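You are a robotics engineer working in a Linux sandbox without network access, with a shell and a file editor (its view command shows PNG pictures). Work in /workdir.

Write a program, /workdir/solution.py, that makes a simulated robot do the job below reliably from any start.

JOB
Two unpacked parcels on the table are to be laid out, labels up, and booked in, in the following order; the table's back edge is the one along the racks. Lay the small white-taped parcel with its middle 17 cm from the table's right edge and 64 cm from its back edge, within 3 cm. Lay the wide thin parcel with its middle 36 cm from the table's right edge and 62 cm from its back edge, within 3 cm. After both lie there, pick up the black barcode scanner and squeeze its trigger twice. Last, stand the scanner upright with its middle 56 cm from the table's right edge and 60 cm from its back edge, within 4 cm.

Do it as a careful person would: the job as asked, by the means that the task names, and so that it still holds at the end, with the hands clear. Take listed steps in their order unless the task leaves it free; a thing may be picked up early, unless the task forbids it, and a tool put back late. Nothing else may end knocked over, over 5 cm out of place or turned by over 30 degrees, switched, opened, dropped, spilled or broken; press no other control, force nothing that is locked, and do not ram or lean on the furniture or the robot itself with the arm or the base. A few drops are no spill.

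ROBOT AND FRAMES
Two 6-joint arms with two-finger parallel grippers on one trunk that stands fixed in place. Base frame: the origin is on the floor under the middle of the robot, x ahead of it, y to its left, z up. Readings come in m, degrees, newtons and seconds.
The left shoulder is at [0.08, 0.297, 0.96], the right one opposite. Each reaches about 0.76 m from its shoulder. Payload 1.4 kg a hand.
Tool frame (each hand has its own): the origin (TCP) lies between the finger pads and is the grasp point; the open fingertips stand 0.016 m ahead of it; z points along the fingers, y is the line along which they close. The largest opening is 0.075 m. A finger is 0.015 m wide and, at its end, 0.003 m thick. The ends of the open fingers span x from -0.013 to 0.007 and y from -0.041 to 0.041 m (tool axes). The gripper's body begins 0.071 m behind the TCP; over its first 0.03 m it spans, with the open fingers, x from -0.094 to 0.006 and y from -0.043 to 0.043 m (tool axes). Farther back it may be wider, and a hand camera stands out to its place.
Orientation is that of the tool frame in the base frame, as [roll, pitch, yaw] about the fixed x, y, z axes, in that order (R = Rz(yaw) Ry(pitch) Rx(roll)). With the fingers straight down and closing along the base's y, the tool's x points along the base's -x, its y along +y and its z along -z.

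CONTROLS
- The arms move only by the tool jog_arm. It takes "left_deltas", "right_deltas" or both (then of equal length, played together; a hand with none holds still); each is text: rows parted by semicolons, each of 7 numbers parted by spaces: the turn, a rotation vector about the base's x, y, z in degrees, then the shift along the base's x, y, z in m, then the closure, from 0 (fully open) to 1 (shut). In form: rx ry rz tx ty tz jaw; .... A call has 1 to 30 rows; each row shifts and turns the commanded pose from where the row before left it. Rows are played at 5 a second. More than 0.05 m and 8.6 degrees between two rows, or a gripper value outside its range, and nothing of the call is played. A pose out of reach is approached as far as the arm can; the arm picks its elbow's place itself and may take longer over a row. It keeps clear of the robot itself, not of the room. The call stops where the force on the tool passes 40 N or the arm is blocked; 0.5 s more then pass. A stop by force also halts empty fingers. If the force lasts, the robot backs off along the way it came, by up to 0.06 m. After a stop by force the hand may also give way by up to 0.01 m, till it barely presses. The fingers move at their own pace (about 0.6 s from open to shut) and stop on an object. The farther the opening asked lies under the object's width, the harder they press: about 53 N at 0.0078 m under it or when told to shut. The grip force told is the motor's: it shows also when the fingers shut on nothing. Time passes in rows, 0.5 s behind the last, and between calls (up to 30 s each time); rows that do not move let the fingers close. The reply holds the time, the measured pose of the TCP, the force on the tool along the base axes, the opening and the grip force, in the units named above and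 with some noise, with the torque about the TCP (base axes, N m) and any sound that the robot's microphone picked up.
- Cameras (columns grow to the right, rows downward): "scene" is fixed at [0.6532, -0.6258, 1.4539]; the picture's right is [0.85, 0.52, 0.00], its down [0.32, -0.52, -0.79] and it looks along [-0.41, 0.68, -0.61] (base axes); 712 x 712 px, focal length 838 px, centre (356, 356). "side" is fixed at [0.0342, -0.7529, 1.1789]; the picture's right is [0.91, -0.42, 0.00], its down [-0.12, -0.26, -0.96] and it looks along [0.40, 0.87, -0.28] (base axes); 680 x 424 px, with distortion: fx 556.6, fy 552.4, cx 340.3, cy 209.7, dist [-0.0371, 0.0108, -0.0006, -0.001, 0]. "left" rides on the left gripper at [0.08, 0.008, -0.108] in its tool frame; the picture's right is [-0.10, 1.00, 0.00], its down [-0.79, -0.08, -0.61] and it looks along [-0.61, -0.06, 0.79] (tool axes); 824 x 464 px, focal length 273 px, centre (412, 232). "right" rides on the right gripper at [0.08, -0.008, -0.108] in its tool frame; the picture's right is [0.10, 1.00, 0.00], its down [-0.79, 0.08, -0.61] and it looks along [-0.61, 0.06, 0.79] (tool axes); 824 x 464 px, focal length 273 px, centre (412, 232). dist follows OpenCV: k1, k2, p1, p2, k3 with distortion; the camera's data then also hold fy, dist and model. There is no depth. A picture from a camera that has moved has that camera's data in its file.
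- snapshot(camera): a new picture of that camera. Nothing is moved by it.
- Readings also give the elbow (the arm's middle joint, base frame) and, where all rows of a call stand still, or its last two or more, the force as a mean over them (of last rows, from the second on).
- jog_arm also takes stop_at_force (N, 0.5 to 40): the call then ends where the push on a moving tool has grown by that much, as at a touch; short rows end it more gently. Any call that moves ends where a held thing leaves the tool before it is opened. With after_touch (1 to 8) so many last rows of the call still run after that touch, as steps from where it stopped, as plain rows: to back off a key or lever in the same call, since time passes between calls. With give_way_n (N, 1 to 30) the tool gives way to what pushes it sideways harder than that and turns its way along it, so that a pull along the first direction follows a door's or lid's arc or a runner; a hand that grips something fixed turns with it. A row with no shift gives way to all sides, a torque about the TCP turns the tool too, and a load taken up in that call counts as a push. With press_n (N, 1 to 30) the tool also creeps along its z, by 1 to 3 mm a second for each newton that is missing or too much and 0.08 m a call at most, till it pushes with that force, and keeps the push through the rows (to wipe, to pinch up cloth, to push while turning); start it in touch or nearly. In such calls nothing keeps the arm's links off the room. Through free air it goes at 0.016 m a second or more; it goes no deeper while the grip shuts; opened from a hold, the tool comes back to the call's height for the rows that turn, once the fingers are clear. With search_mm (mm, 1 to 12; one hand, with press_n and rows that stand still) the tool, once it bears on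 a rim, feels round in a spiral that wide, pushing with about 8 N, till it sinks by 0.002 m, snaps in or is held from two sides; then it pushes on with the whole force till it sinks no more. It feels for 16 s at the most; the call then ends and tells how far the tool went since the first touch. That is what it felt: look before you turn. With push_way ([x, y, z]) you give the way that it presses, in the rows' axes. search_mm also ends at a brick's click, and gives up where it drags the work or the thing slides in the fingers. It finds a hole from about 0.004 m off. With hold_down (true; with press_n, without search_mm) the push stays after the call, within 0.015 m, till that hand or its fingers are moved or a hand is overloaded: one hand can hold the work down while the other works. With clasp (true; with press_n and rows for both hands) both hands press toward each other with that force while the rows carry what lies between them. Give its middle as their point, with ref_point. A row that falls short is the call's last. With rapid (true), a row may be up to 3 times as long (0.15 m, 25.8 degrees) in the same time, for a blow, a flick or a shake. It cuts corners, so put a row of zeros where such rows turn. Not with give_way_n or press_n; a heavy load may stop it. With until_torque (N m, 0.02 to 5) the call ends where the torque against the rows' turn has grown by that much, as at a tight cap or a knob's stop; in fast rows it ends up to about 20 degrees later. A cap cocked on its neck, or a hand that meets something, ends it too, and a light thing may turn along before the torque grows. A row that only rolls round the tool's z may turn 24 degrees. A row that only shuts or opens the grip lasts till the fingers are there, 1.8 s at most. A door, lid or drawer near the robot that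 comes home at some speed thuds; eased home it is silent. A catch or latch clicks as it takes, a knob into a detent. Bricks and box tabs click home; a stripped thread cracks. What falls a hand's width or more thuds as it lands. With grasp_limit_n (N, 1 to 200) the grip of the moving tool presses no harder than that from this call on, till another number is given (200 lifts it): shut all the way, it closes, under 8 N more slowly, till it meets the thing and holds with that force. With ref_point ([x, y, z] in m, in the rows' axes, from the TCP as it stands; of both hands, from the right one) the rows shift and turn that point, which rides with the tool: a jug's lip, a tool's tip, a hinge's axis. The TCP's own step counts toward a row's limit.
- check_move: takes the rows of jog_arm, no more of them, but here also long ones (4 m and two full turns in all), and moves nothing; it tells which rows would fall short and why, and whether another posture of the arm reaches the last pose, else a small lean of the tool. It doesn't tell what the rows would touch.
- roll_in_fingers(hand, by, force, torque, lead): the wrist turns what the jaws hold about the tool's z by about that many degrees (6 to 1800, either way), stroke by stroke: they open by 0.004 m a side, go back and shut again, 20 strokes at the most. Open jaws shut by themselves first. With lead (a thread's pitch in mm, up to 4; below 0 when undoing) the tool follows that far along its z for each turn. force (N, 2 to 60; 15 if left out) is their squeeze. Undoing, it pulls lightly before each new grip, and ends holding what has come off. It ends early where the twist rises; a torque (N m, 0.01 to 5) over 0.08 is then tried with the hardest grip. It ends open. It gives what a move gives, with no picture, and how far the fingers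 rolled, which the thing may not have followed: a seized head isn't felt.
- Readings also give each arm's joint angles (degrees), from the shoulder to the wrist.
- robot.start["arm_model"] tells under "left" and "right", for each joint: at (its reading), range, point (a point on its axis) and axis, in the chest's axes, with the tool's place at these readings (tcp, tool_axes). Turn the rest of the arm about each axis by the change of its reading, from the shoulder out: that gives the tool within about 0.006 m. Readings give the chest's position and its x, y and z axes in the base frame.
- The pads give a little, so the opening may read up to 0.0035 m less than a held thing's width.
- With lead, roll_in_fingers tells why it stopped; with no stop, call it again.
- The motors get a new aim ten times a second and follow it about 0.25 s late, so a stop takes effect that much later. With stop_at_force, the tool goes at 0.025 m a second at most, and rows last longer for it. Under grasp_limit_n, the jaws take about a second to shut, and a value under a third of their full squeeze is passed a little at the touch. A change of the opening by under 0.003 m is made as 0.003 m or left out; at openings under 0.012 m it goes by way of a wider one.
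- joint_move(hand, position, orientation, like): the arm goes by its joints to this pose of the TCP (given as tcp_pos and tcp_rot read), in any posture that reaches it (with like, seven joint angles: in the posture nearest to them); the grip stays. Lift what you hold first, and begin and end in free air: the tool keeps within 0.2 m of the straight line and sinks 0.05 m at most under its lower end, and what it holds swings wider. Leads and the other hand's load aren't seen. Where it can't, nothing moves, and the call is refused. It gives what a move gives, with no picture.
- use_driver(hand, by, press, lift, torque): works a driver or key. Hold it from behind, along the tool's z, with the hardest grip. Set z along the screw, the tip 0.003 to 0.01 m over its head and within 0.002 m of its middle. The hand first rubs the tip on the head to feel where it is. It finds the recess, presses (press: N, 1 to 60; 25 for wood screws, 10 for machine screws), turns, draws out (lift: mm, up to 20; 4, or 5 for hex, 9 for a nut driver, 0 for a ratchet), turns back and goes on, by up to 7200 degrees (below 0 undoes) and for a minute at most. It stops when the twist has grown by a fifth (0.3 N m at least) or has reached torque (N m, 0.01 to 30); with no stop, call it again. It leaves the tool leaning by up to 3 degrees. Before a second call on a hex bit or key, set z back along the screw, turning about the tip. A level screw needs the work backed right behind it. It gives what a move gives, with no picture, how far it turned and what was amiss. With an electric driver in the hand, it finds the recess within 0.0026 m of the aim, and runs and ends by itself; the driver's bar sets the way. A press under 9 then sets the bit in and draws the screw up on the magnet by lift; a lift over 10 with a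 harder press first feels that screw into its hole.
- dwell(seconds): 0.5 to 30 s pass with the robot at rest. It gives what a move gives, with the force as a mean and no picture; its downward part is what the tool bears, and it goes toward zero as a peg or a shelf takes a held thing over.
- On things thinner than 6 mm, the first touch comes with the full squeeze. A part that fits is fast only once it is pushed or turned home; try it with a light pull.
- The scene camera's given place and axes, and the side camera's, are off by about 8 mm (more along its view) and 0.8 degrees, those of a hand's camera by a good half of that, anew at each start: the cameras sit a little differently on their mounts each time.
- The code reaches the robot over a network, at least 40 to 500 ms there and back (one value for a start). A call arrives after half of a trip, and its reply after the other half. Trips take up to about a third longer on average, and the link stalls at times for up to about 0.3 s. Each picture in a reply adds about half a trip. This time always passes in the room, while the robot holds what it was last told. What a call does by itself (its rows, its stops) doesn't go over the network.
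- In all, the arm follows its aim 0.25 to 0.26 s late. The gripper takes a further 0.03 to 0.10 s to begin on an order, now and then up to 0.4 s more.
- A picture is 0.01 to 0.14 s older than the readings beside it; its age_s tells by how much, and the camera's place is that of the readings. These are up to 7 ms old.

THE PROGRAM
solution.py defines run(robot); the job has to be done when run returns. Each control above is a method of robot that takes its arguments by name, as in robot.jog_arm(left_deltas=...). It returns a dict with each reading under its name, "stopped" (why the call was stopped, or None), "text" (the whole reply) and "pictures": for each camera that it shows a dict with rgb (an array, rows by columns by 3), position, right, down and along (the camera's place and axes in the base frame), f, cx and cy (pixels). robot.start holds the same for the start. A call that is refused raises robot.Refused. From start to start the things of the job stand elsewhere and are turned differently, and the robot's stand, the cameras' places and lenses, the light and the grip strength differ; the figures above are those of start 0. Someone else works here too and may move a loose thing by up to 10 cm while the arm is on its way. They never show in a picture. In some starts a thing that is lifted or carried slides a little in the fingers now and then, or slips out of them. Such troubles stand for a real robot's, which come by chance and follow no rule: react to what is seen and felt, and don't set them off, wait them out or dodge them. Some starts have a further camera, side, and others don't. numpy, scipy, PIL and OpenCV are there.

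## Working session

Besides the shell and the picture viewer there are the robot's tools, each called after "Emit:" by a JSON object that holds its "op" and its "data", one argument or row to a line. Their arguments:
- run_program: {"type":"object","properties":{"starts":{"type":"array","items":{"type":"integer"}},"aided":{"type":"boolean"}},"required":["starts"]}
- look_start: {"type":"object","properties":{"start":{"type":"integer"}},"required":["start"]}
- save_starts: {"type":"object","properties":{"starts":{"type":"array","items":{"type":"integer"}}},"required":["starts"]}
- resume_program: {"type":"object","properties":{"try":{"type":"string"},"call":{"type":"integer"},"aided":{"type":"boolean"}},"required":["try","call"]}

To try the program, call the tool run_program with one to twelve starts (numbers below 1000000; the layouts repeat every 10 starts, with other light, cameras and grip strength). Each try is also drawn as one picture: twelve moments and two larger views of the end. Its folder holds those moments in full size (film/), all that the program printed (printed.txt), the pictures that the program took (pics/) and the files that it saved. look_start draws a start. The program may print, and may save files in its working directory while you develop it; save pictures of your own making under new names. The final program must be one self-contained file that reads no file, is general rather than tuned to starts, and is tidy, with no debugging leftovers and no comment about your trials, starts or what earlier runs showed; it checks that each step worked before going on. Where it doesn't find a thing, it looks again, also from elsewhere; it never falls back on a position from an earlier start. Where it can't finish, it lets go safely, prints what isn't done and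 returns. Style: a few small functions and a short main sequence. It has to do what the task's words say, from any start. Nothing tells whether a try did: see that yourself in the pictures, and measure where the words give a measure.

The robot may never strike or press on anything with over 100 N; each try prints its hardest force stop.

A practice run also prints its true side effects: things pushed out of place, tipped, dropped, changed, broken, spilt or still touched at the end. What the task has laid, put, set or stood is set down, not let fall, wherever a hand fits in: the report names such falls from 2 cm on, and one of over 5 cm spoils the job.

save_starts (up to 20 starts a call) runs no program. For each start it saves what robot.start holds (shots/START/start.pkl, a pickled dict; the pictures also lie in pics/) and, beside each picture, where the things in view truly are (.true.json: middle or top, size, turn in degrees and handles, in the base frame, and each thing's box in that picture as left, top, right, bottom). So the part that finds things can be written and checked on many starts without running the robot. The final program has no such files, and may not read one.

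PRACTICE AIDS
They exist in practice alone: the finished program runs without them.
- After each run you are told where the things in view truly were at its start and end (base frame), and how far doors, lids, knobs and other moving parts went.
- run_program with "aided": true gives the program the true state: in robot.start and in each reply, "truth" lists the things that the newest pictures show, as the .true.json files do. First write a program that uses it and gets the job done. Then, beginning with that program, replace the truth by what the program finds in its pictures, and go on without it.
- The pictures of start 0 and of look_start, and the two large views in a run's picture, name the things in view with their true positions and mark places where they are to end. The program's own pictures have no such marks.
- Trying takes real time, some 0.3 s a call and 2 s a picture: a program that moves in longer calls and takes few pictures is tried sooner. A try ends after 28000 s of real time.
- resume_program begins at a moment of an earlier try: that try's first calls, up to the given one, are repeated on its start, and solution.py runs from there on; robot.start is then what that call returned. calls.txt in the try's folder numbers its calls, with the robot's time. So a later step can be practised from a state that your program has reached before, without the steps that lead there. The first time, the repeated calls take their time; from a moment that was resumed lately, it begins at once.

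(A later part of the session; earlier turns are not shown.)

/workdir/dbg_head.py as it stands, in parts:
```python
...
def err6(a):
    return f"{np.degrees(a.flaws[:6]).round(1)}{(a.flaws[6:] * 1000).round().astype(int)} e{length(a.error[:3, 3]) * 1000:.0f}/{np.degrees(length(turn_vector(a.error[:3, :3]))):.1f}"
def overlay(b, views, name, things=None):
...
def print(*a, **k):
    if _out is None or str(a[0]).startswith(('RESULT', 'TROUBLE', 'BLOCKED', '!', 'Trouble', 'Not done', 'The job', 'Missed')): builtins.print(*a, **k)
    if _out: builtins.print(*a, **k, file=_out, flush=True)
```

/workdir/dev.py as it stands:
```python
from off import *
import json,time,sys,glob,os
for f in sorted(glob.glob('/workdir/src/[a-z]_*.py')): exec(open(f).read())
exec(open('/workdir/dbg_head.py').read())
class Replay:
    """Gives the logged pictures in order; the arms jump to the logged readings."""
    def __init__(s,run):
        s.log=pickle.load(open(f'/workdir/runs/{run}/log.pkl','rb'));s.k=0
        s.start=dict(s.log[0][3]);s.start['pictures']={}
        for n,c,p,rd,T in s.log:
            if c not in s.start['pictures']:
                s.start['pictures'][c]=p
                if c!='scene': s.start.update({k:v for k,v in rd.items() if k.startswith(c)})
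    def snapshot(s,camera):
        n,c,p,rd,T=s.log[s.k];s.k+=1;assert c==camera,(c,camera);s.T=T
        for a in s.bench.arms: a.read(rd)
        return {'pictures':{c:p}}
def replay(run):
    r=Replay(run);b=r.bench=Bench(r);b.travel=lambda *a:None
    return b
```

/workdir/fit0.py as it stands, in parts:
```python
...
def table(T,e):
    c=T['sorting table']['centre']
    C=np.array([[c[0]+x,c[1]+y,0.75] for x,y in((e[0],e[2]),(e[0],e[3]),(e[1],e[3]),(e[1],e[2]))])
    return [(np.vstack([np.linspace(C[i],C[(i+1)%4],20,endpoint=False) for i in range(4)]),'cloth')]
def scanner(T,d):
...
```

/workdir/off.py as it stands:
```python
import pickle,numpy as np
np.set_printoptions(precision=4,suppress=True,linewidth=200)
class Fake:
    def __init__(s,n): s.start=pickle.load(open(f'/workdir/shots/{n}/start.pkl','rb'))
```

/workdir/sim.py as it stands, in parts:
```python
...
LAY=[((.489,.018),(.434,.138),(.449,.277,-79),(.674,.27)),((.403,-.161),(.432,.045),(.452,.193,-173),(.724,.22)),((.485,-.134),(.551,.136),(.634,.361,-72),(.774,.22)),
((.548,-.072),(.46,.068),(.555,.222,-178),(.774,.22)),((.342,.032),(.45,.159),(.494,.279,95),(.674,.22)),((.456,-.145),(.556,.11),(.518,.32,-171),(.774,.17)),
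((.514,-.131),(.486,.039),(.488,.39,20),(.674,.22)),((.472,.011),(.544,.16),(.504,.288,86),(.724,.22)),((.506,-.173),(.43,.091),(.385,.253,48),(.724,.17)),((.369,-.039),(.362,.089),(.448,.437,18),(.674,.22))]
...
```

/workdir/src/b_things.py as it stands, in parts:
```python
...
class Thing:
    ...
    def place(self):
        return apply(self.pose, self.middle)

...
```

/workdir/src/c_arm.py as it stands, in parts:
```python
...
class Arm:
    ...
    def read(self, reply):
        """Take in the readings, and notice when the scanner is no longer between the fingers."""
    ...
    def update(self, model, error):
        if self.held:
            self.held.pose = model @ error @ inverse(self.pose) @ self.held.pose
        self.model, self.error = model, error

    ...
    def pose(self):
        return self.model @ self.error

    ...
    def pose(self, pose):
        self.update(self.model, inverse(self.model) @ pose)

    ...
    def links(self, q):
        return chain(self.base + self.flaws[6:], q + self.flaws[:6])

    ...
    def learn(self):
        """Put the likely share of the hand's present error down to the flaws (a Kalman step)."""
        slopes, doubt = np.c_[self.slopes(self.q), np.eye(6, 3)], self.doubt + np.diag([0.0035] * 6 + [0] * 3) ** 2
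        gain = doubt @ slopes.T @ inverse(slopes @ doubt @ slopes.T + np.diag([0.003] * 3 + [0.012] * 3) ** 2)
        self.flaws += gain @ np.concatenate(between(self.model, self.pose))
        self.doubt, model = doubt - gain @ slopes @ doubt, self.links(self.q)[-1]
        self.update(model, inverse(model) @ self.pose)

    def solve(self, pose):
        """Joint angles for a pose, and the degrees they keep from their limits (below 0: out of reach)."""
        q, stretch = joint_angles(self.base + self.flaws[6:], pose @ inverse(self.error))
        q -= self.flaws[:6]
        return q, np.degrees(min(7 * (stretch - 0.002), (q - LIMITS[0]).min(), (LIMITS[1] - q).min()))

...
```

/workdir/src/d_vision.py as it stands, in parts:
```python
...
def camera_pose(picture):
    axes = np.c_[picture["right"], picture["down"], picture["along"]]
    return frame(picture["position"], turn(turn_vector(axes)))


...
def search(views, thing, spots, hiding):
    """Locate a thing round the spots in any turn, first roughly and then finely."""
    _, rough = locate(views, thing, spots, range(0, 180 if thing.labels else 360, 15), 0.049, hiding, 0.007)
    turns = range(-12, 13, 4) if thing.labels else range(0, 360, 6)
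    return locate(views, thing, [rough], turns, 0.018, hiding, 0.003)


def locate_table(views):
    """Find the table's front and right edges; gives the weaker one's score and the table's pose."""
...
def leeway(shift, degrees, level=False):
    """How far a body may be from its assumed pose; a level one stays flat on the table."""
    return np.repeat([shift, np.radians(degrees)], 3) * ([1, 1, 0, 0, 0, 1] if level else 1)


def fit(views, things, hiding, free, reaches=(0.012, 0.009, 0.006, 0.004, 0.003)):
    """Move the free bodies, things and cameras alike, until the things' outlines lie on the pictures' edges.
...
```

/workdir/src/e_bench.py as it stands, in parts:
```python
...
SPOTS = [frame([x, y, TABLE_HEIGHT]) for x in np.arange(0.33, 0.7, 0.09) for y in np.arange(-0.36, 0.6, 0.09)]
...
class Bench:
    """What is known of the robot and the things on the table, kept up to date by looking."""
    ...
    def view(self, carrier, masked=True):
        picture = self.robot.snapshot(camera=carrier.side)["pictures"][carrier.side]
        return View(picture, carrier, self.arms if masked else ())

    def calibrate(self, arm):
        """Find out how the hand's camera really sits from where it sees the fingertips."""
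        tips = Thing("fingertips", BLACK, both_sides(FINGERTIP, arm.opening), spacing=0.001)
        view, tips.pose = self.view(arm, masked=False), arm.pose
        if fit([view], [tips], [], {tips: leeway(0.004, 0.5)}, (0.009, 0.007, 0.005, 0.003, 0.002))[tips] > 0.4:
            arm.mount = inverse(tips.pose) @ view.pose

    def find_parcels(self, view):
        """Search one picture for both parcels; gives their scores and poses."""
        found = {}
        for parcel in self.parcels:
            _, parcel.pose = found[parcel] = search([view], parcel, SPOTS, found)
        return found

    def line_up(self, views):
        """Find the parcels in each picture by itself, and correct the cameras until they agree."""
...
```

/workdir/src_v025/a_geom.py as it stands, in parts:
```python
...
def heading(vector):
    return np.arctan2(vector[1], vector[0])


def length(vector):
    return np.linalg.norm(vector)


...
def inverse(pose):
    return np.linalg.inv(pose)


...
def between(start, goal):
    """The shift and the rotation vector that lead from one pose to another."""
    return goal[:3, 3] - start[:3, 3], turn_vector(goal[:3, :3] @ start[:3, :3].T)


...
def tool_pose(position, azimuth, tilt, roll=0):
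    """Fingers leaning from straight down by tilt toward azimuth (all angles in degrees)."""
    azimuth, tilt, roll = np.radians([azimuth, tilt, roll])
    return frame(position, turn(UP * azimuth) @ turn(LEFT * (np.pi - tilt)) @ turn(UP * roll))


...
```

View /workdir/view/s3325.png

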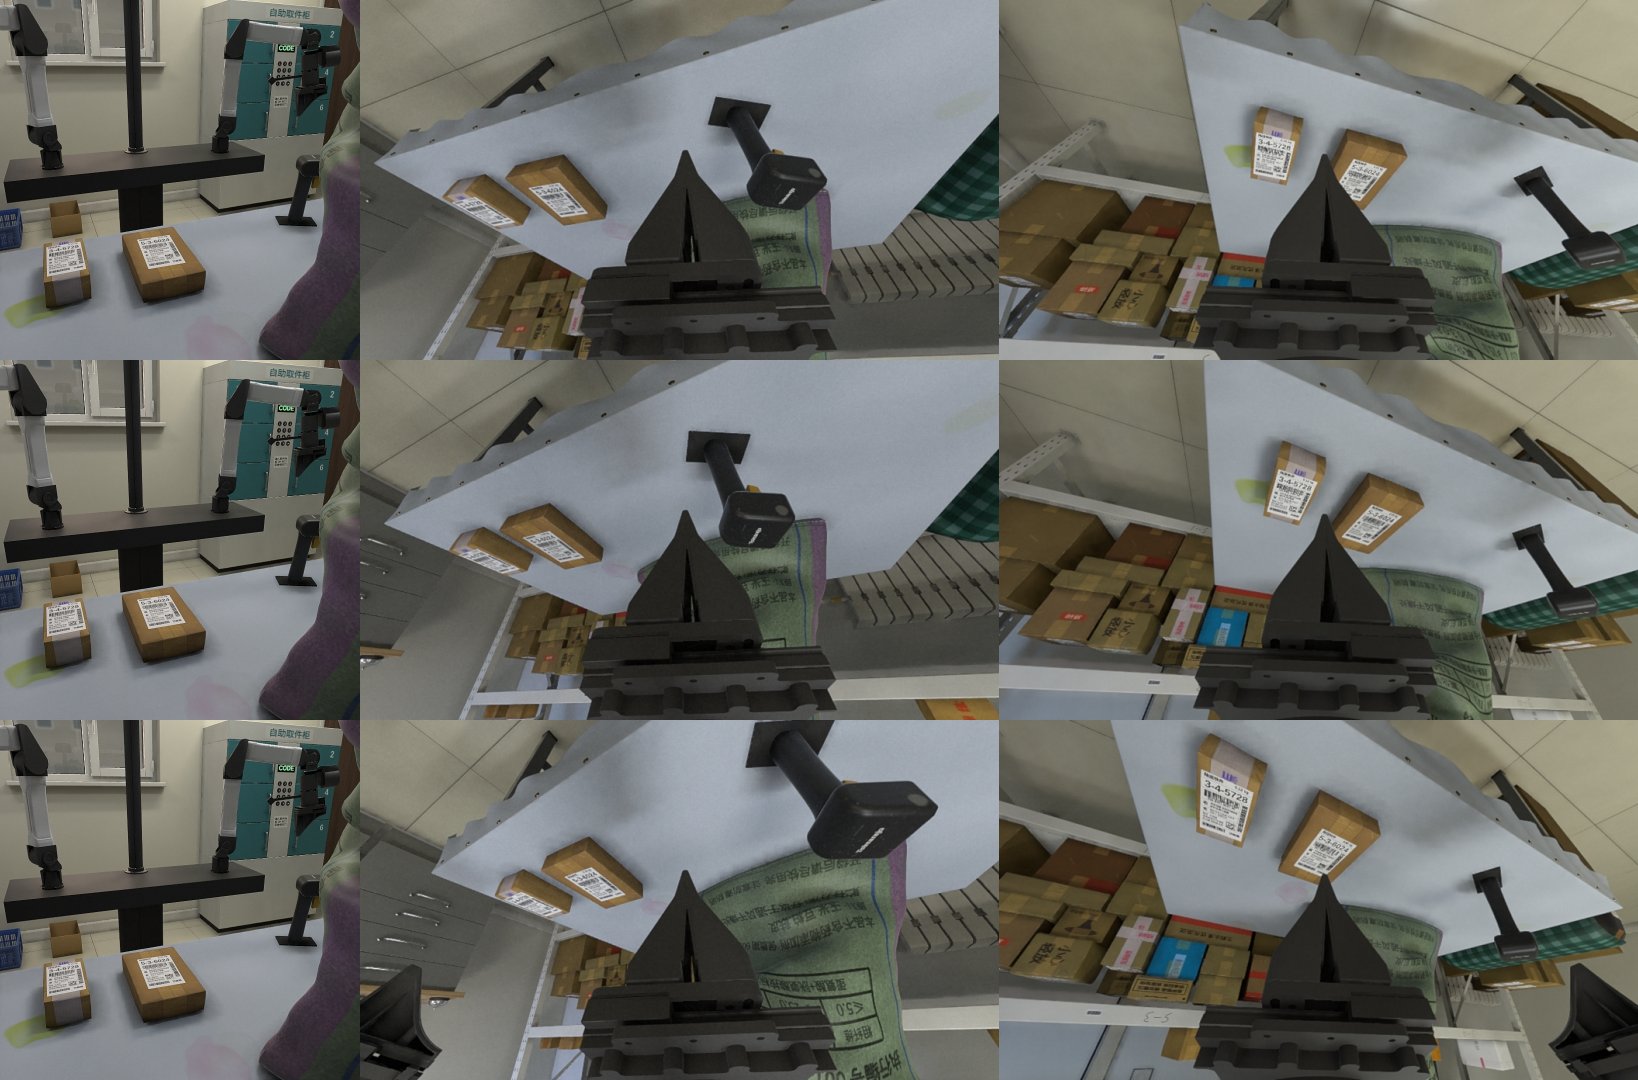

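```bash
cd /workdir && cat runs/028_start3325/pics/168_left.json | head -c 600; echo; ls runs/028_start3325/pics/*.png | head -10 | xargs -n1 basename | tr '\n' ' '; cat > rs.py <<'EOF'
from dev import *
def pic(f):
    p = json.load(open(f[:-4] + '.json')); p['rgb'] = cv2.imread(f)[:, :, ::-1].copy(); return p
class Pics:
    """A robot made of a run's pictures; the arms jump to where the hand pictures were taken."""
    def __init__(s, run):
        s.files = sorted(glob.glob(f'/workdir/runs/{run}/pics/*.png')); s.T = {}
        s.start = Fake(0).start; b = Bench(s); s.mounts = {a.side: a.mount for a in b.arms}
        s.start = dict(s.start); s.start['pictures'] = {c: pic(f'/workdir/runs/{run}/pics/000_{c}.png') for c in ('scene', 'left', 'right')}
        for c in ('left', 'right'): s.start.update(s.reading(c, s.start['pictures'][c], 0.075))
    def reading(s, side, p, opening):
        P = camera_pose(p) @ inverse(s.mounts[side])
        return {side + '_tcp_pos': P[:3, 3], side + '_tcp_rot': Rotation.from_matrix(P[:3, :3]).as_euler('xyz', degrees=True), side + '_opening': opening}
    def snapshot(s, camera): return {'pictures': {camera: s.next}}
def setup(run):
    r = Pics(run); b = Bench(r)
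    for a, f in zip(b.arms, [f for f in r.files if not os.path.basename(f).startswith('000')]):
        r.next = pic(f); a.read(r.reading(a.side, r.next, 0.075)); b.calibrate(a)
    return b
def surveys(b):
    F = [f for f in b.robot.files if not os.path.basename(f).startswith('000')]; n = lambda f: int(os.path.basename(f)[:3])
    return [F[k:k + 3] for k in range(len(F) - 2) if 'scene' in F[k] and 'left' in F[k + 1] and 'right' in F[k + 2] and n(F[k + 1]) > n(F[k]) + 1]
def views_of(b, fs, openings=(0.075, 0.075)):
    r = b.robot
    for a in b.arms: a.q = a.solve(tool_pose([0.17, 0.55 * a.sign, 1.02], 66 * a.sign, 10))[0]; a.update(a.links(a.q)[-1], a.error)
    r.next = pic(fs[0]); views = [b.view(b.camera)]
    for a, f, o in zip(b.arms, fs[1:], openings): a.read(r.reading(a.side, pic(f), o))
    for a, f in zip(b.arms, fs[1:]): r.next = pic(f); views.append(b.view(a))
    return views
def verbose(b, views):
    free = b.line_up(views); edges, b.table.pose = locate_table(views)
    score, b.scanner.pose = search(views, b.scanner, SPOTS, b.parcels); p0 = b.scanner.place, np.degrees(heading(b.scanner.pose[:3, 0]))
    free.update(dict.fromkeys([b.table, b.scanner], leeway(0.03, 5, level=True)))
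    shares = fit(views, [b.table, *b.things], b.things, free)
    builtins.print(f'edges {edges:.2f} score {score:.2f}', np.round(list(shares.values()), 2), [t.place[:2].round(3) for t in (b.table, *b.things)], p0[0][:2].round(3), round(p0[1]), round(np.degrees(heading(b.scanner.pose[:3, 0]))))
if __name__ == '__main__':
    b = setup(sys.argv[1])
    for k, fs in enumerate(surveys(b)):
        known = {x: x.pose for x in (b.camera, *b.arms)}
        views = views_of(b, fs, (0.075, 0.075) if k == 0 else (0, 0)); known = {x: x.pose for x in (b.camera, *b.arms)}
        verbose(b, views); overlay(b, views, f'view/rs{k}.png')
        if k == 0: [a.learn() for a in b.arms]
        else:
            for x, p in known.items(): x.pose = p
EOF
python3 rs.py 028_start3325
```

```text
{"position": [0.2401, 0.2738, 1.1049], "right": [0.3029, 0.9523, 0.037], "down": [0.579, -0.2148, 0.7865], "along": [0.757, -0.2167, -0.6164], "f": 272.7, "cx": 412.0, "cy": 232.0, "age_s": 0.066}
000_left.png 000_right.png 000_scene.png 000_side.png 005_left.png 011_right.png 017_scene.png 025_left.png 026_right.png 034_scene.png edges 1.18 score 0.57 [0.87 0.93 0.79 0.77] [array([0.766, 0.172]), array([0.55, 0.11]), array([ 0.451, -0.147]), array([0.51, 0.32])] [0.513 0.321] 105 99
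edges 1.51 score 0.39 [0.72 0.67 0.62 0.55] [array([0.741, 0.23 ]), array([ 0.57 , -0.077]), array([ 0.569, -0.27 ]), array([0.43 , 0.349])] [0.437 0.35 ] 69 73
edges 1.49 score 0.37 [0.73 0.68 0.63 0.53] [array([0.746, 0.221]), array([ 0.568, -0.081]), array([ 0.563, -0.274]), array([0.438, 0.348])] [0.445 0.347] 66 72
edges 1.11 score 0.38 [0.68 0.71 0.65 0.55] [array([0.738, 0.226]), array([ 0.572, -0.082]), array([ 0.573, -0.275]), array([0.425, 0.343])] [0.434 0.346] 72 74
```

```bash
cd /workdir && cat > rs2.py <<'EOF'
from rs import *
b = setup(sys.argv[1]); S = surveys(b)
verbose(b, views_of(b, S[0])); [a.learn() for a in b.arms]; builtins.print([err6(a) for a in b.arms])
views = views_of(b, S[1], (0, 0))
for v in views: builtins.print(v.carrier.side, [(round(s, 2), p[:2, 3].round(3), round(np.degrees(heading(p[:3, 0])))) for s, p in b.find_parcels(v).values()])
p0 = [v.pose for v in views]
b.line_up(views); builtins.print([p.place for p in b.parcels], [np.r_[between(a, v.pose)[0] * 1000, np.degrees(between(a, v.pose)[1])].round(1) for a, v in zip(p0, views)])
overlay(b, views, 'view/rs9.png', b.parcels)
cv2.imwrite('view/rsx.png', np.vstack([cv2.imread('view/rs9.png'), cv2.imread('view/rs1.png')]))
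EOF
python3 rs2.py 028_start3325
```

```text
edges 1.18 score 0.57 [0.87 0.93 0.79 0.77] [array([0.766, 0.172]), array([0.55, 0.11]), array([ 0.451, -0.147]), array([0.51, 0.32])] [0.513 0.321] 105 99
['[ 1.1  1.3  1.   2.5 -0.5 -1.1][1 0 5] e0/0.2', '[-1.  -0.   0.3  0.3  1.4  1.1][-1 -1  0] e0/0.1']
scene [(np.float64(0.69), array([ 0.553, -0.111]), -4), (np.float64(0.38), array([ 0.263, -0.259]), 26)]
left [(np.float64(0.69), array([ 0.558, -0.111]), 0), (np.float64(0.64), array([ 0.532, -0.305]), 3)]
right [(np.float64(0.62), array([ 0.554, -0.108]), 0), (np.float64(0.46), array([0.266, 0.307]), 87)]
[array([ 0.5703, -0.08  ,  0.7707]), array([ 0.5663, -0.2742,  0.7757])] [array([-0. , -4.8, -2.7, 20.2, -7.4,  9.8]), array([-23.7,  -5.4,   5.4,   0.1,   0.7,   6.3]), array([ 22.9, -14.3, -12.9,   1. ,  -2.3,   6.6])]
```

View /workdir/view/rsx.png

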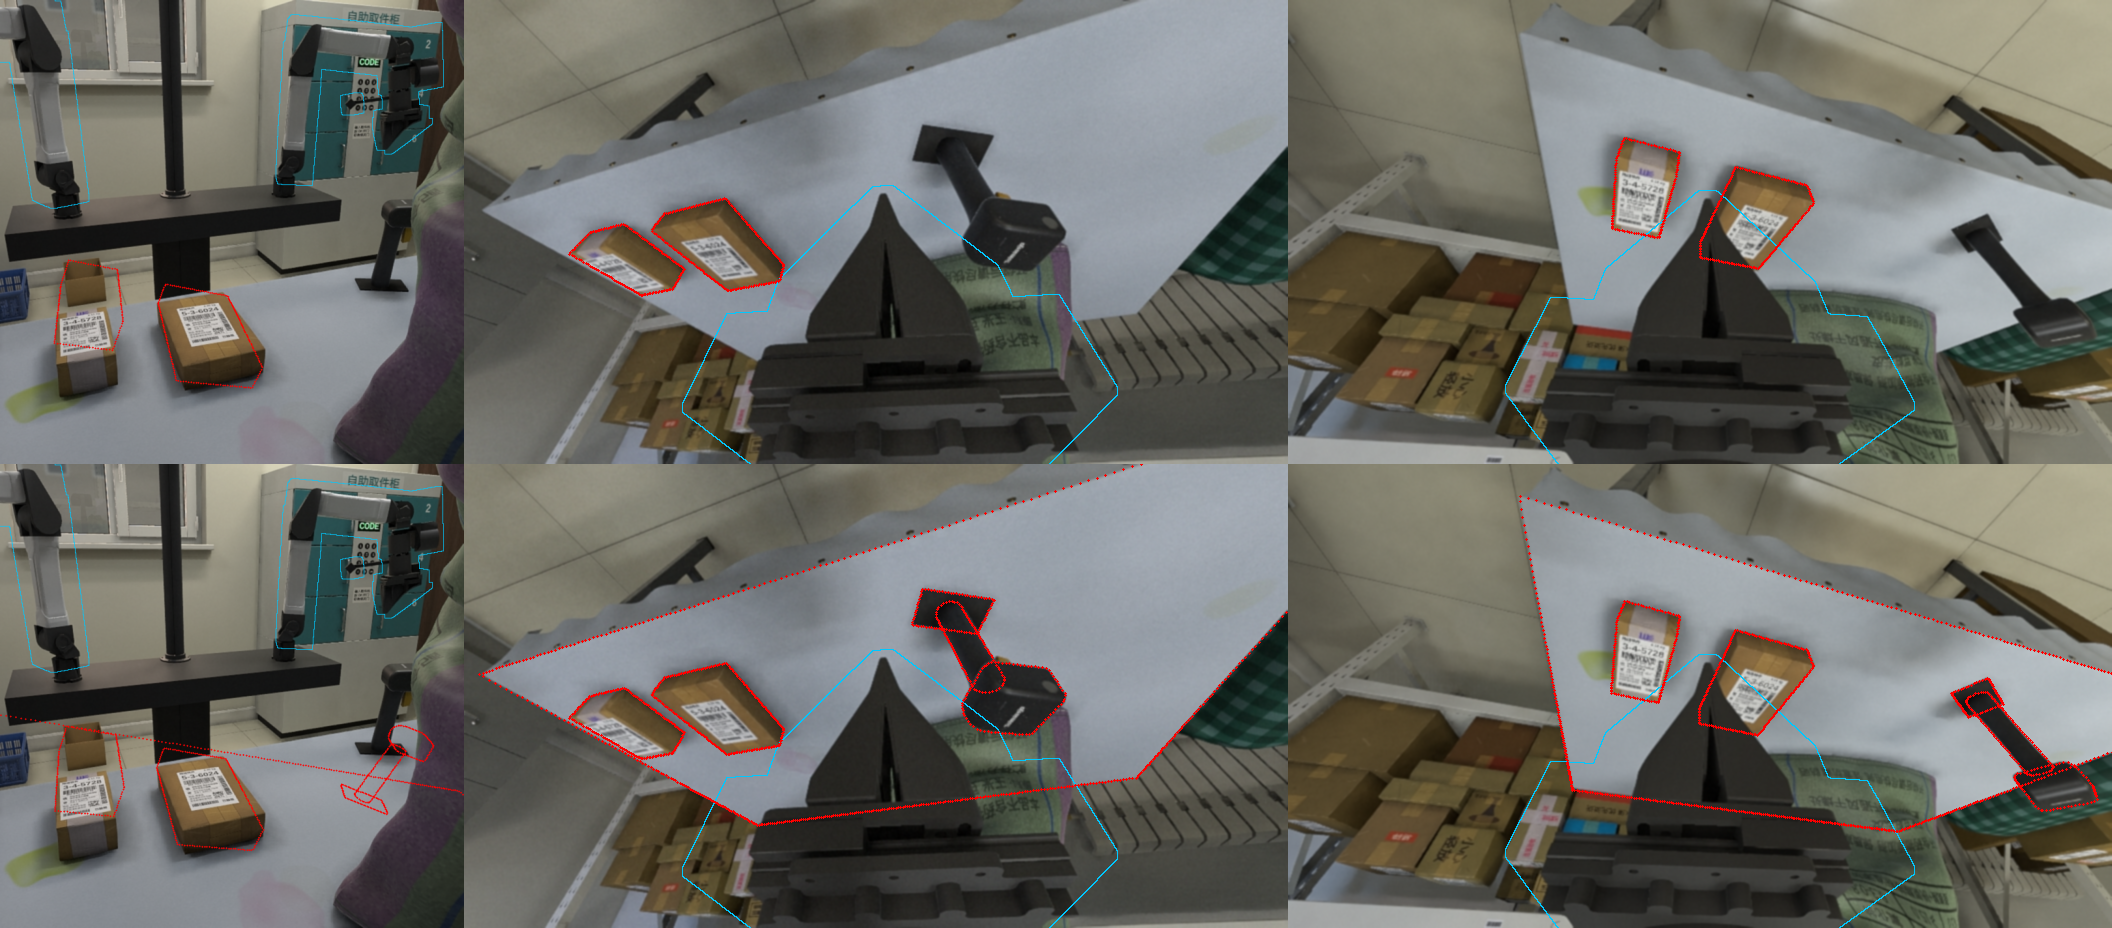

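```bash
cd /workdir && cat > rs3.py <<'EOF'
from rs import *
from sim import LAY
def cases(runs):
    for d in runs:
        run = os.path.basename(d); n = int(run.split('start')[1]) % 10
        if run == '020_start30': continue
        b = setup(run); S = surveys(b); s, w, c, t = LAY[n]
        goal = lambda r, k: np.array(t) + [0.406 - k, r - 0.637]
        slip = 'slipped' in open(d + '/printed.txt').read()
        yield run, 'first', b, S[0], (0.075, 0.075), (w, s, c[:2])
        if slip: yield run, 'slip', b, S[1], (0, 0), (goal(.36, .62), goal(.17, .64), None)
        if 'Not done' not in open(d + '/printed.txt').read() and len(S) > 1: yield run, 'last', b, S[-1], (0.075, 0.075), (goal(.36, .62), goal(.17, .64), goal(.56, .6))
RUNS = sorted(sum([glob.glob(f'/workdir/runs/{r}_start*') for r in ('019', '020', '021', '025', '026', '027', '028')], []))
if __name__ == '__main__':
    for run, kind, b, fs, op, truth in cases(RUNS[int(sys.argv[1])::2]):
        views = views_of(b, fs, op); out = []
        for v in views:
            for (s, p), t in zip(b.find_parcels(v).values(), truth): out.append(f'{s:.2f} {length(p[:2, 3] - t) * 100:.0f}')
        builtins.print(run, kind, *out, flush=True)
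EOF
export OMP_NUM_THREADS=1 OPENBLAS_NUM_THREADS=1; python3 rs3.py 0 > d0.txt 2>&1 & python3 rs3.py 1 > d1.txt 2>&1; wait; wc -l d0.txt d1.txt; tail -2 d0.txt
```

```text
Still running in the background as job /tmp/bash_jobs.1000/a09439dc860a (pid 7377).
```

```bash
cd /workdir && python3 - <<'EOF'
import numpy as np
R=[l.split() for f in ('d0.txt','d1.txt') for l in open(f) if l[0]=='0']
print(len(R))
for kind in ('first','slip','last'):
    A=np.array([list(map(float,r[2:])) for r in R if r[1]==kind]).reshape(-1,3,2,2)
    print(kind,len(A))
    for v,vn in enumerate(('scene','left','right')):
        for p,pn in enumerate(('wide','small')):
            s,e=A[:,v,p].T; ok=e<(4 if v==0 else 9)
            print(f'  {vn:5} {pn:5} ok {ok.mean():.2f} true score pct', np.percentile(s[ok],[0,10,50]).round(2), 'false scores', np.sort(s[~ok])[::-1][:6], 'dist', e[~ok][np.argsort(-s[~ok])][:6], 'err90', np.percentile(e[ok],90))
EOF
```

```text
162
first 79
  scene wide  ok 0.94 true score pct [0.49 0.62 0.68] false scores [0.69 0.66 0.66 0.62 0.55] dist [4. 5. 8. 4. 4.] err90 2.700000000000003
  scene small ok 0.96 true score pct [0.41 0.52 0.62] false scores [0.54 0.53 0.51] dist [4. 4. 7.] err90 2.0
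  left  wide  ok 1.00 true score pct [0.46 0.52 0.64] false scores [] dist [] err90 4.400000000000006
  left  small ok 0.97 true score pct [0.31 0.5  0.61] false scores [0.21 0.19] dist [43. 45.] err90 5.0
  right wide  ok 1.00 true score pct [0.5  0.53 0.62] false scores [] dist [] err90 5.0
  right small ok 0.97 true score pct [0.36 0.44 0.53] false scores [0.32 0.27] dist [48. 60.] err90 3.0
slip 5
  scene wide  ok 1.00 true score pct [0.66 0.67 0.69] false scores [] dist [] err90 2.6
  scene small ok 0.80 true score pct [0.51 0.53 0.62] false scores [0.35] dist [28.] err90 3.0
  left  wide  ok 1.00 true score pct [0.53 0.58 0.66] false scores [] dist [] err90 5.4
  left  small ok 1.00 true score pct [0.64 0.64 0.65] false scores [] dist [] err90 5.4
  right wide  ok 1.00 true score pct [0.61 0.63 0.68] false scores [] dist [] err90 3.6
  right small ok 1.00 true score pct [0.42 0.42 0.47] false scores [] dist [] err90 3.4000000000000004
last 78
  scene wide  ok 0.96 true score pct [0.46 0.67 0.69] false scores [0.66 0.66 0.66] dist [5. 7. 4.] err90 3.0
  scene small ok 0.96 true score pct [0.23 0.41 0.55] false scores [0.52 0.49 0.47] dist [4. 4. 6.] err90 3.0
  left  wide  ok 1.00 true score pct [0.46 0.59 0.63] false scores [] dist [] err90 6.0
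  left  small ok 0.88 true score pct [0.58 0.6  0.65] false scores [0.67 0.67 0.66 0.66 0.62 0.62] dist [ 9.  9.  9.  9.  9. 11.] err90 7.0
  right wide  ok 1.00 true score pct [0.51 0.58 0.64] false scores [] dist [] err90 4.0
  right small ok 0.71 true score pct [0.3  0.36 0.43] false scores [0.48 0.48 0.47 0.47 0.46 0.46] dist [65. 64. 66. 66. 64. 63.] err90 3.0
```

```bash
cd /workdir && ls && wc -l src/* && cat src/d_vision.py
```

```text
d0.txt
d1.txt
dbg_head.py
dev.py
exp1.py
exp2.py
exp3.py
exp4.py
exp5.py
exp6.py
explib.py
feas.py
feas2.py
fin.py
final_a.py
fit0.py
full.txt
kin.py
kin2.py
m1.pkl
m1.py
m2.py
meet.py
mk.sh
mont.py
mv.py
mv2.py
off.py
pics
r0.txt
r1.txt
rs.py
rs2.py
rs3.py
runs
shots
sim.py
solution.py
src
src_v020
src_v025
st.py
start0
t_all.py
t_blk.py
t_crop.py
t_edge.py
t_feat.py
t_fing.py
t_fing2.py
t_fing3.py
t_g.py
t_g2.py
t_g3.py
t_g4.py
t_g5.py
t_kal.py
t_meet.py
t_rand.py
t_rand2.py
t_rep.py
t_slide.py
t_sv.py
t_true.py
t_vis.py
view
x1.py
x2.py
x3.py
x4.py
x5.py
x6.py
x7.py
x8.py
   94 src/a_geom.py
   57 src/b_things.py
  183 src/c_arm.py
  236 src/d_vision.py
  185 src/e_bench.py
   88 src/f_slide.py
  153 src/g_scanner.py
   75 src/h_main.py
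 1071 total

# ---------------------------------------------------------------- seeing

WORK_AREA = np.array([(x, y, TABLE_HEIGHT) for x in np.arange(0.38, 0.62, 0.01) for y in np.arange(-0.34, 0.5, 0.01)])


def camera_pose(picture):
    axes = np.c_[picture["right"], picture["down"], picture["along"]]
    return frame(picture["position"], turn(turn_vector(axes)))


class Pinhole:
    def __init__(self, pose, focal, size, centre):
        self.pose, self.focal, self.size, self.centre = pose, focal, np.array(size), np.array(centre)

    @property
    def matrix(self):
        return np.c_[[self.focal, 0, 0], [0, self.focal, 0], [*self.centre, 1]] @ self.pose[:3, :3].T

    def pixels(self, local):
        return self.centre + self.focal * local[..., :2] / np.maximum(local[..., 2:], 0.005)

    def cover(self, parts, pose=np.eye(4), rim=0):
        """The pixels that convex parts take up, with a rim."""
        mask, relative = np.zeros(self.size[::-1], np.uint8), inverse(self.pose) @ pose
        for part in parts:
            local = apply(relative, part)
            if (local[:, 2] > 0.02).sum() > 2:
                hull = cv2.convexHull(np.int32(self.pixels(local[local[:, 2] > 0.02]).round()))
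                cv2.fillConvexPoly(mask, hull, 1)
        return cv2.dilate(mask, np.ones((2 * rim + 1, 2 * rim + 1), np.uint8)) > 0

    def toward(self, point, radius, grain):
        """A camera in the same place that looks straight at a point, with pixels of a given size there."""
        ray, half = point - self.pose[:3, 3], int(radius / grain)
        axes = Rotation.align_vectors([ray], [UP])[0].as_matrix()
        return Pinhole(frame(self.pose[:3, 3], axes), length(ray) / grain, [2 * half + 1] * 2, [half] * 2)


class FixedCamera:
    """The scene camera; like an arm, it is a carrier with a pose that can be corrected."""

    def __init__(self, picture):
        self.side, self.pose, self.mount = "scene", camera_pose(picture), np.eye(4)


class View(Pinhole):
    """A picture, what carries its camera, and where the arms hide the scene."""

    def __init__(self, picture, carrier, arms=()):
        self.carrier, self.focal = carrier, picture["f"]
        self.centre = np.array([picture["cx"], picture["cy"]]) - 0.5
        self.logs = np.log(cv2.GaussianBlur(np.float32(picture["rgb"]), (0, 0), 0.8) + 10)
        self.size = np.array(self.logs.shape[1::-1])
        self.arms = self.cover([filled(part) for arm in arms for part in arm.parts(arm.q, arm.opening)], rim=4)
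        self.shade = {colour: self.standout(colour) for colour in COLOURS}

    @property
    def pose(self):
        return self.carrier.pose @ self.carrier.mount

    def sample(self, image, pixels):
        return map_coordinates(image, np.moveaxis(pixels, -1, 0)[::-1], order=1, cval=np.nan)

    def at(self, image, points):
        return self.sample(image, self.pixels(apply(inverse(self.pose), points)))

    def standout(self, colour):
        """How much more each pixel has of a colour than the table's cloth; not a number where the arms are."""
        shade = np.where(self.arms, np.nan, self.logs @ np.float32(colour))
        return shade - np.nanpercentile(np.r_[self.at(shade, WORK_AREA), np.nanmedian(shade)], 40)

    def mask(self, thing, hiding):
        """Two layers: where the picture has the thing's colour, and where nothing known is in the way."""
        share = np.clip((self.shade[thing.colour] - 0.45) / 0.4, 0, 1)
        for other in hiding:
            if other is not thing:
                share[self.cover(other.parts, other.pose)] = np.nan
        return np.float32(np.dstack([np.nan_to_num(share), np.isfinite(share)]))

    def match(self, mask, thing, poses, shifts, grain):
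        """For each pose and shift: how much of the silhouette and of a rim round it is coloured, and is in sight."""
        middle, sums = apply(poses[0], thing.middle), np.zeros((len(poses), 4, len(shifts)))
        if apply(inverse(self.pose), middle)[2] < 0.3 * length(middle - self.pose[:3, 3]):
            return sums
        radius = 1.1 * thing.radius + 0.015
        wide, close = self.toward(middle, radius + length(shifts[0]), grain), self.toward(middle, radius, grain)
        warped = cv2.warpPerspective(mask, wide.matrix @ inverse(self.matrix), wide.size)
        layers = cv2.split(cv2.GaussianBlur(warped, (0, 0), 0.7))
        corners = wide.pixels(apply(inverse(wide.pose), middle + shifts)) - close.centre
        for k, pose in enumerate(poses if layers[0].sum() * grain ** 2 > 0.0005 else ()):
            inside = close.cover(thing.parts, pose) & ~close.cover(thing.labels_facing(pose, self.pose[:3, 3]), pose)
            rim = close.cover(thing.parts, pose, rim=round(0.013 / grain)) & ~inside
            sums[k] = [self.sample(cv2.matchTemplate(layer, np.float32(area / area.sum()), cv2.TM_CCORR), corners)
                       for area in (inside, rim) for layer in layers]
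        return np.nan_to_num(sums)

    def align(self, pairs):
        """Turn the camera on the spot so that what it saw at the first of each pair of points lies at the second."""
        eye = self.pose[:3, 3]
        rays = np.reshape(pairs, (-1, 2, 3)) - eye
        rays /= np.linalg.norm(rays, axis=2, keepdims=True)
        rays = rays[(rays[:, 0] * rays[:, 1]).sum(1) > np.cos(np.radians(12))]
        seen, true = (np.r_[rays[:, k], 0.05 * np.eye(3)] for k in (0, 1))
        spin = Rotation.align_vectors(true, seen)[0].as_rotvec()
        self.carrier.pose = moved(self.pose, 0, spin) @ inverse(self.carrier.mount)

    def cloth_edge(self, lines, inward):
        """For each line: how clearly the table's top ends there."""
        gaps = np.array([0.004, 0.01, 0.02])[:, None, None, None] * inward
        inner, outer = self.at(self.shade[CLOTH], lines + gaps), self.at(self.shade[CLOTH], lines - gaps)
        bluish = self.at(self.shade[BLUISH], lines + gaps)
        on_top = np.clip(bluish / 0.5 + 1.3, 0, 1) * np.clip(inner / 0.4 + 1.5, 0, 1)
        return np.nan_to_num(on_top * np.clip((inner - outer) / 0.4, -1, 1)).mean((0, 2))

    def outline(self, thing):
        """Points on the outlines of a thing's parts (camera frame), outward normals and part numbers."""
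        points, normals, numbers = [np.zeros((0, 3))], [np.zeros((0, 2))], []
        for number, part in enumerate(thing.parts):
            local = apply(inverse(self.pose) @ thing.pose, part)
            local = local[local[:, 2] > 0.02]
            if len(local) < 3:
                continue
            hull = local[cv2.convexHull(np.float32(self.pixels(local)), returnPoints=False)[:, 0]]
            edges = np.roll(hull, -1, 0) - hull
            across = (np.roll(self.pixels(hull), -1, 0) - self.pixels(hull))[:, ::-1] * [1, -1]
            ends = np.cumsum(np.linalg.norm(edges, axis=1))
            along = np.arange(0, ends[-1], thing.spacing)
            k = np.searchsorted(ends, along, side="right")
            points.append(hull[k] + edges[k] * (1 - (ends[k] - along) / np.linalg.norm(edges[k], axis=1))[:, None])
            normals.append(across[k] / (np.linalg.norm(across[k], axis=1, keepdims=True) + 1e-9))
            numbers += [number] * len(k)
        return np.concatenate(points), np.concatenate(normals), np.array(numbers)

    def edges(self, thing, hiding, reach):
        """Look across the free stretches of the thing's outline for its edges.

        Gives the outline's points, the directions looked in, how far off each edge is (m),
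        how exactly that can be told (m) and how clear the edge is (0 to 1).
        """
        points, normals, numbers = self.outline(thing)
        pixels, shade = self.pixels(points), self.shade[thing.colour]
        labels = self.cover(thing.labels_facing(thing.pose, self.pose[:3, 3]), thing.pose, 1)
        keep = np.isfinite(self.sample(shade, pixels)) & (self.sample(np.float32(labels), pixels) < 0.5)
        for other in hiding:
            for number, part in enumerate(other.parts):
                covered = self.sample(np.float32(self.cover([part], other.pose, 2)), pixels) > 0
                keep &= ~covered | ((numbers == number) & (other is thing))
        points, normals, pixels, depth = points[keep], normals[keep], pixels[keep], points[keep, 2]
        offsets = (reach * self.focal * (1 / depth + 0.7) + 1)[:, None] * np.linspace(-1, 1, 33)
        inside, outside = (self.sample(shade, pixels[:, None] + (offsets + side)[..., None] * normals[:, None])
                           for side in (-1.5, 1.5))
        drop = np.nan_to_num(inside - outside)
        best = np.argmax(drop * (1 - 0.5 * np.linspace(-1, 1, 33) ** 2), axis=1)[:, None]
        peak = np.take_along_axis(drop, best, 1)
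        near = np.abs(offsets - np.take_along_axis(offsets, best, 1)) < 2.5
        weights = np.maximum(drop - 0.6 * peak, 0) * near + 1e-9
        miss = (weights * offsets).sum(1) / weights.sum(1) * depth / self.focal
        pull = np.c_[normals, -(normals * points[:, :2]).sum(1) / depth]
        return (apply(self.pose, points), pull @ self.pose[:3, :3].T, miss,
                np.hypot(0.0006, 0.7 * depth / self.focal), np.clip(3 * peak[:, 0] - 0.3, 0, 1))


def locate(views, thing, spots, turns, reach, hiding, grain=0.004):
    """Match the thing's silhouette, turned by each of the angles, within reach of each of the poses.

    Gives the best score (1 is perfect) and that pose.
    """
    steps = np.arange(-reach, reach + grain / 2, grain)
    shifts, best = np.array([(x, y, 0) for x in steps for y in steps]), (0, spots[0])
    masks = [view.mask(thing, hiding) for view in views]
    for spot in spots:
        middle = spot @ frame(thing.middle)
        poses = [moved(middle, 0, UP * np.radians(angle)) @ frame(-thing.middle) for angle in turns]
        sums = sum(view.match(mask, thing, poses, shifts, grain) for view, mask in zip(views, masks))
        scores = sums[:, 0] / (sums[:, 1] + 0.2) - sums[:, 2] / (sums[:, 3] + 0.1)
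        k, j = np.unravel_index(scores.argmax(), scores.shape)
        if scores[k, j] > best[0]:
            best = scores[k, j], moved(poses[k], shifts[j])
    return best


def search(views, thing, spots, hiding):
    """Locate a thing round the spots in any turn, first roughly and then finely."""
    _, rough = locate(views, thing, spots, range(0, 180 if thing.labels else 360, 15), 0.049, hiding, 0.007)
    turns = range(-12, 13, 4) if thing.labels else range(0, 360, 6)
    return locate(views, thing, [rough], turns, 0.018, hiding, 0.003)


def locate_table(views):
    """Find the table's front and right edges; gives the weaker one's score and the table's pose."""
    best = -np.inf, 0, None
    for angle in np.radians(range(-6, 7, 2)):
        ahead, left, _ = turn(UP * angle).T
        places, scores = [], []
        for inward, along, offsets, span in ((ahead, left, np.arange(0.15, 0.5, 0.004), np.linspace(-0.3, 0.6, 50)),
                                             (left, ahead, np.arange(-0.7, -0.2, 0.004), np.linspace(0.4, 0.8, 25))):
            lines = offsets[:, None, None] * inward + span[:, None] * along + TABLE_HEIGHT * UP
            found = sum(view.cloth_edge(lines, inward) for view in views)
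            places.append(offsets[found.argmax()])
            scores.append(found.max())
        if sum(scores) > best[0]:
            corner = frame(axes=turn(UP * angle)) @ frame([*places, TABLE_HEIGHT])
            best = sum(scores), min(scores), corner @ frame(TABLE_HALF)
    return best[1:]


def leeway(shift, degrees, level=False):
    """How far a body may be from its assumed pose; a level one stays flat on the table."""
    return np.repeat([shift, np.radians(degrees)], 3) * ([1, 1, 0, 0, 0, 1] if level else 1)


def fit(views, things, hiding, free, reaches=(0.012, 0.009, 0.006, 0.004, 0.003)):
    """Move the free bodies, things and cameras alike, until the things' outlines lie on the pictures' edges.

    Gives for each thing the share of its visible outline that found an edge.
    """
    scale, total = np.concatenate(list(free.values())), np.zeros(6 * len(free))
    for reach in reaches:
        found = [(view, thing, *view.edges(thing, hiding, reach)) for view in views for thing in things]
        slopes = np.concatenate([
            np.hstack([((thing in (body, getattr(body, "held", None))) - (body is view.carrier))
                       * np.c_[pull, np.cross(points - body.pose[:3, 3], pull)] for body in free])
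            for view, thing, points, pull, *_ in found]) * scale
        miss, spread, clear = (np.concatenate([each[k] for each in found]) for k in (4, 5, 6))
        step = np.zeros(len(total))
        for width in (0.7, 0.4, 0.25, 0.15):
            weights = 0.2 * clear / spread ** 2 / (1 + ((miss - slopes @ step) / (spread + width * reach)) ** 2) ** 2
            weighted = slopes.T * weights
            step = np.linalg.solve(weighted @ slopes + np.eye(len(total)), weighted @ miss - total)
        total += step
        for body, change in zip(free, (step * scale).reshape(-1, 2, 3)):
            body.pose = moved(body.pose, *change)
    hits = clear * (np.abs(miss - slopes @ step) < 2 * spread)
    owners = np.concatenate([np.full(len(each[4]), things.index(each[1])) for each in found])
    return {thing: hits[owners == k].sum() / ((owners == k).sum() + 10) for k, thing in enumerate(things)}
```

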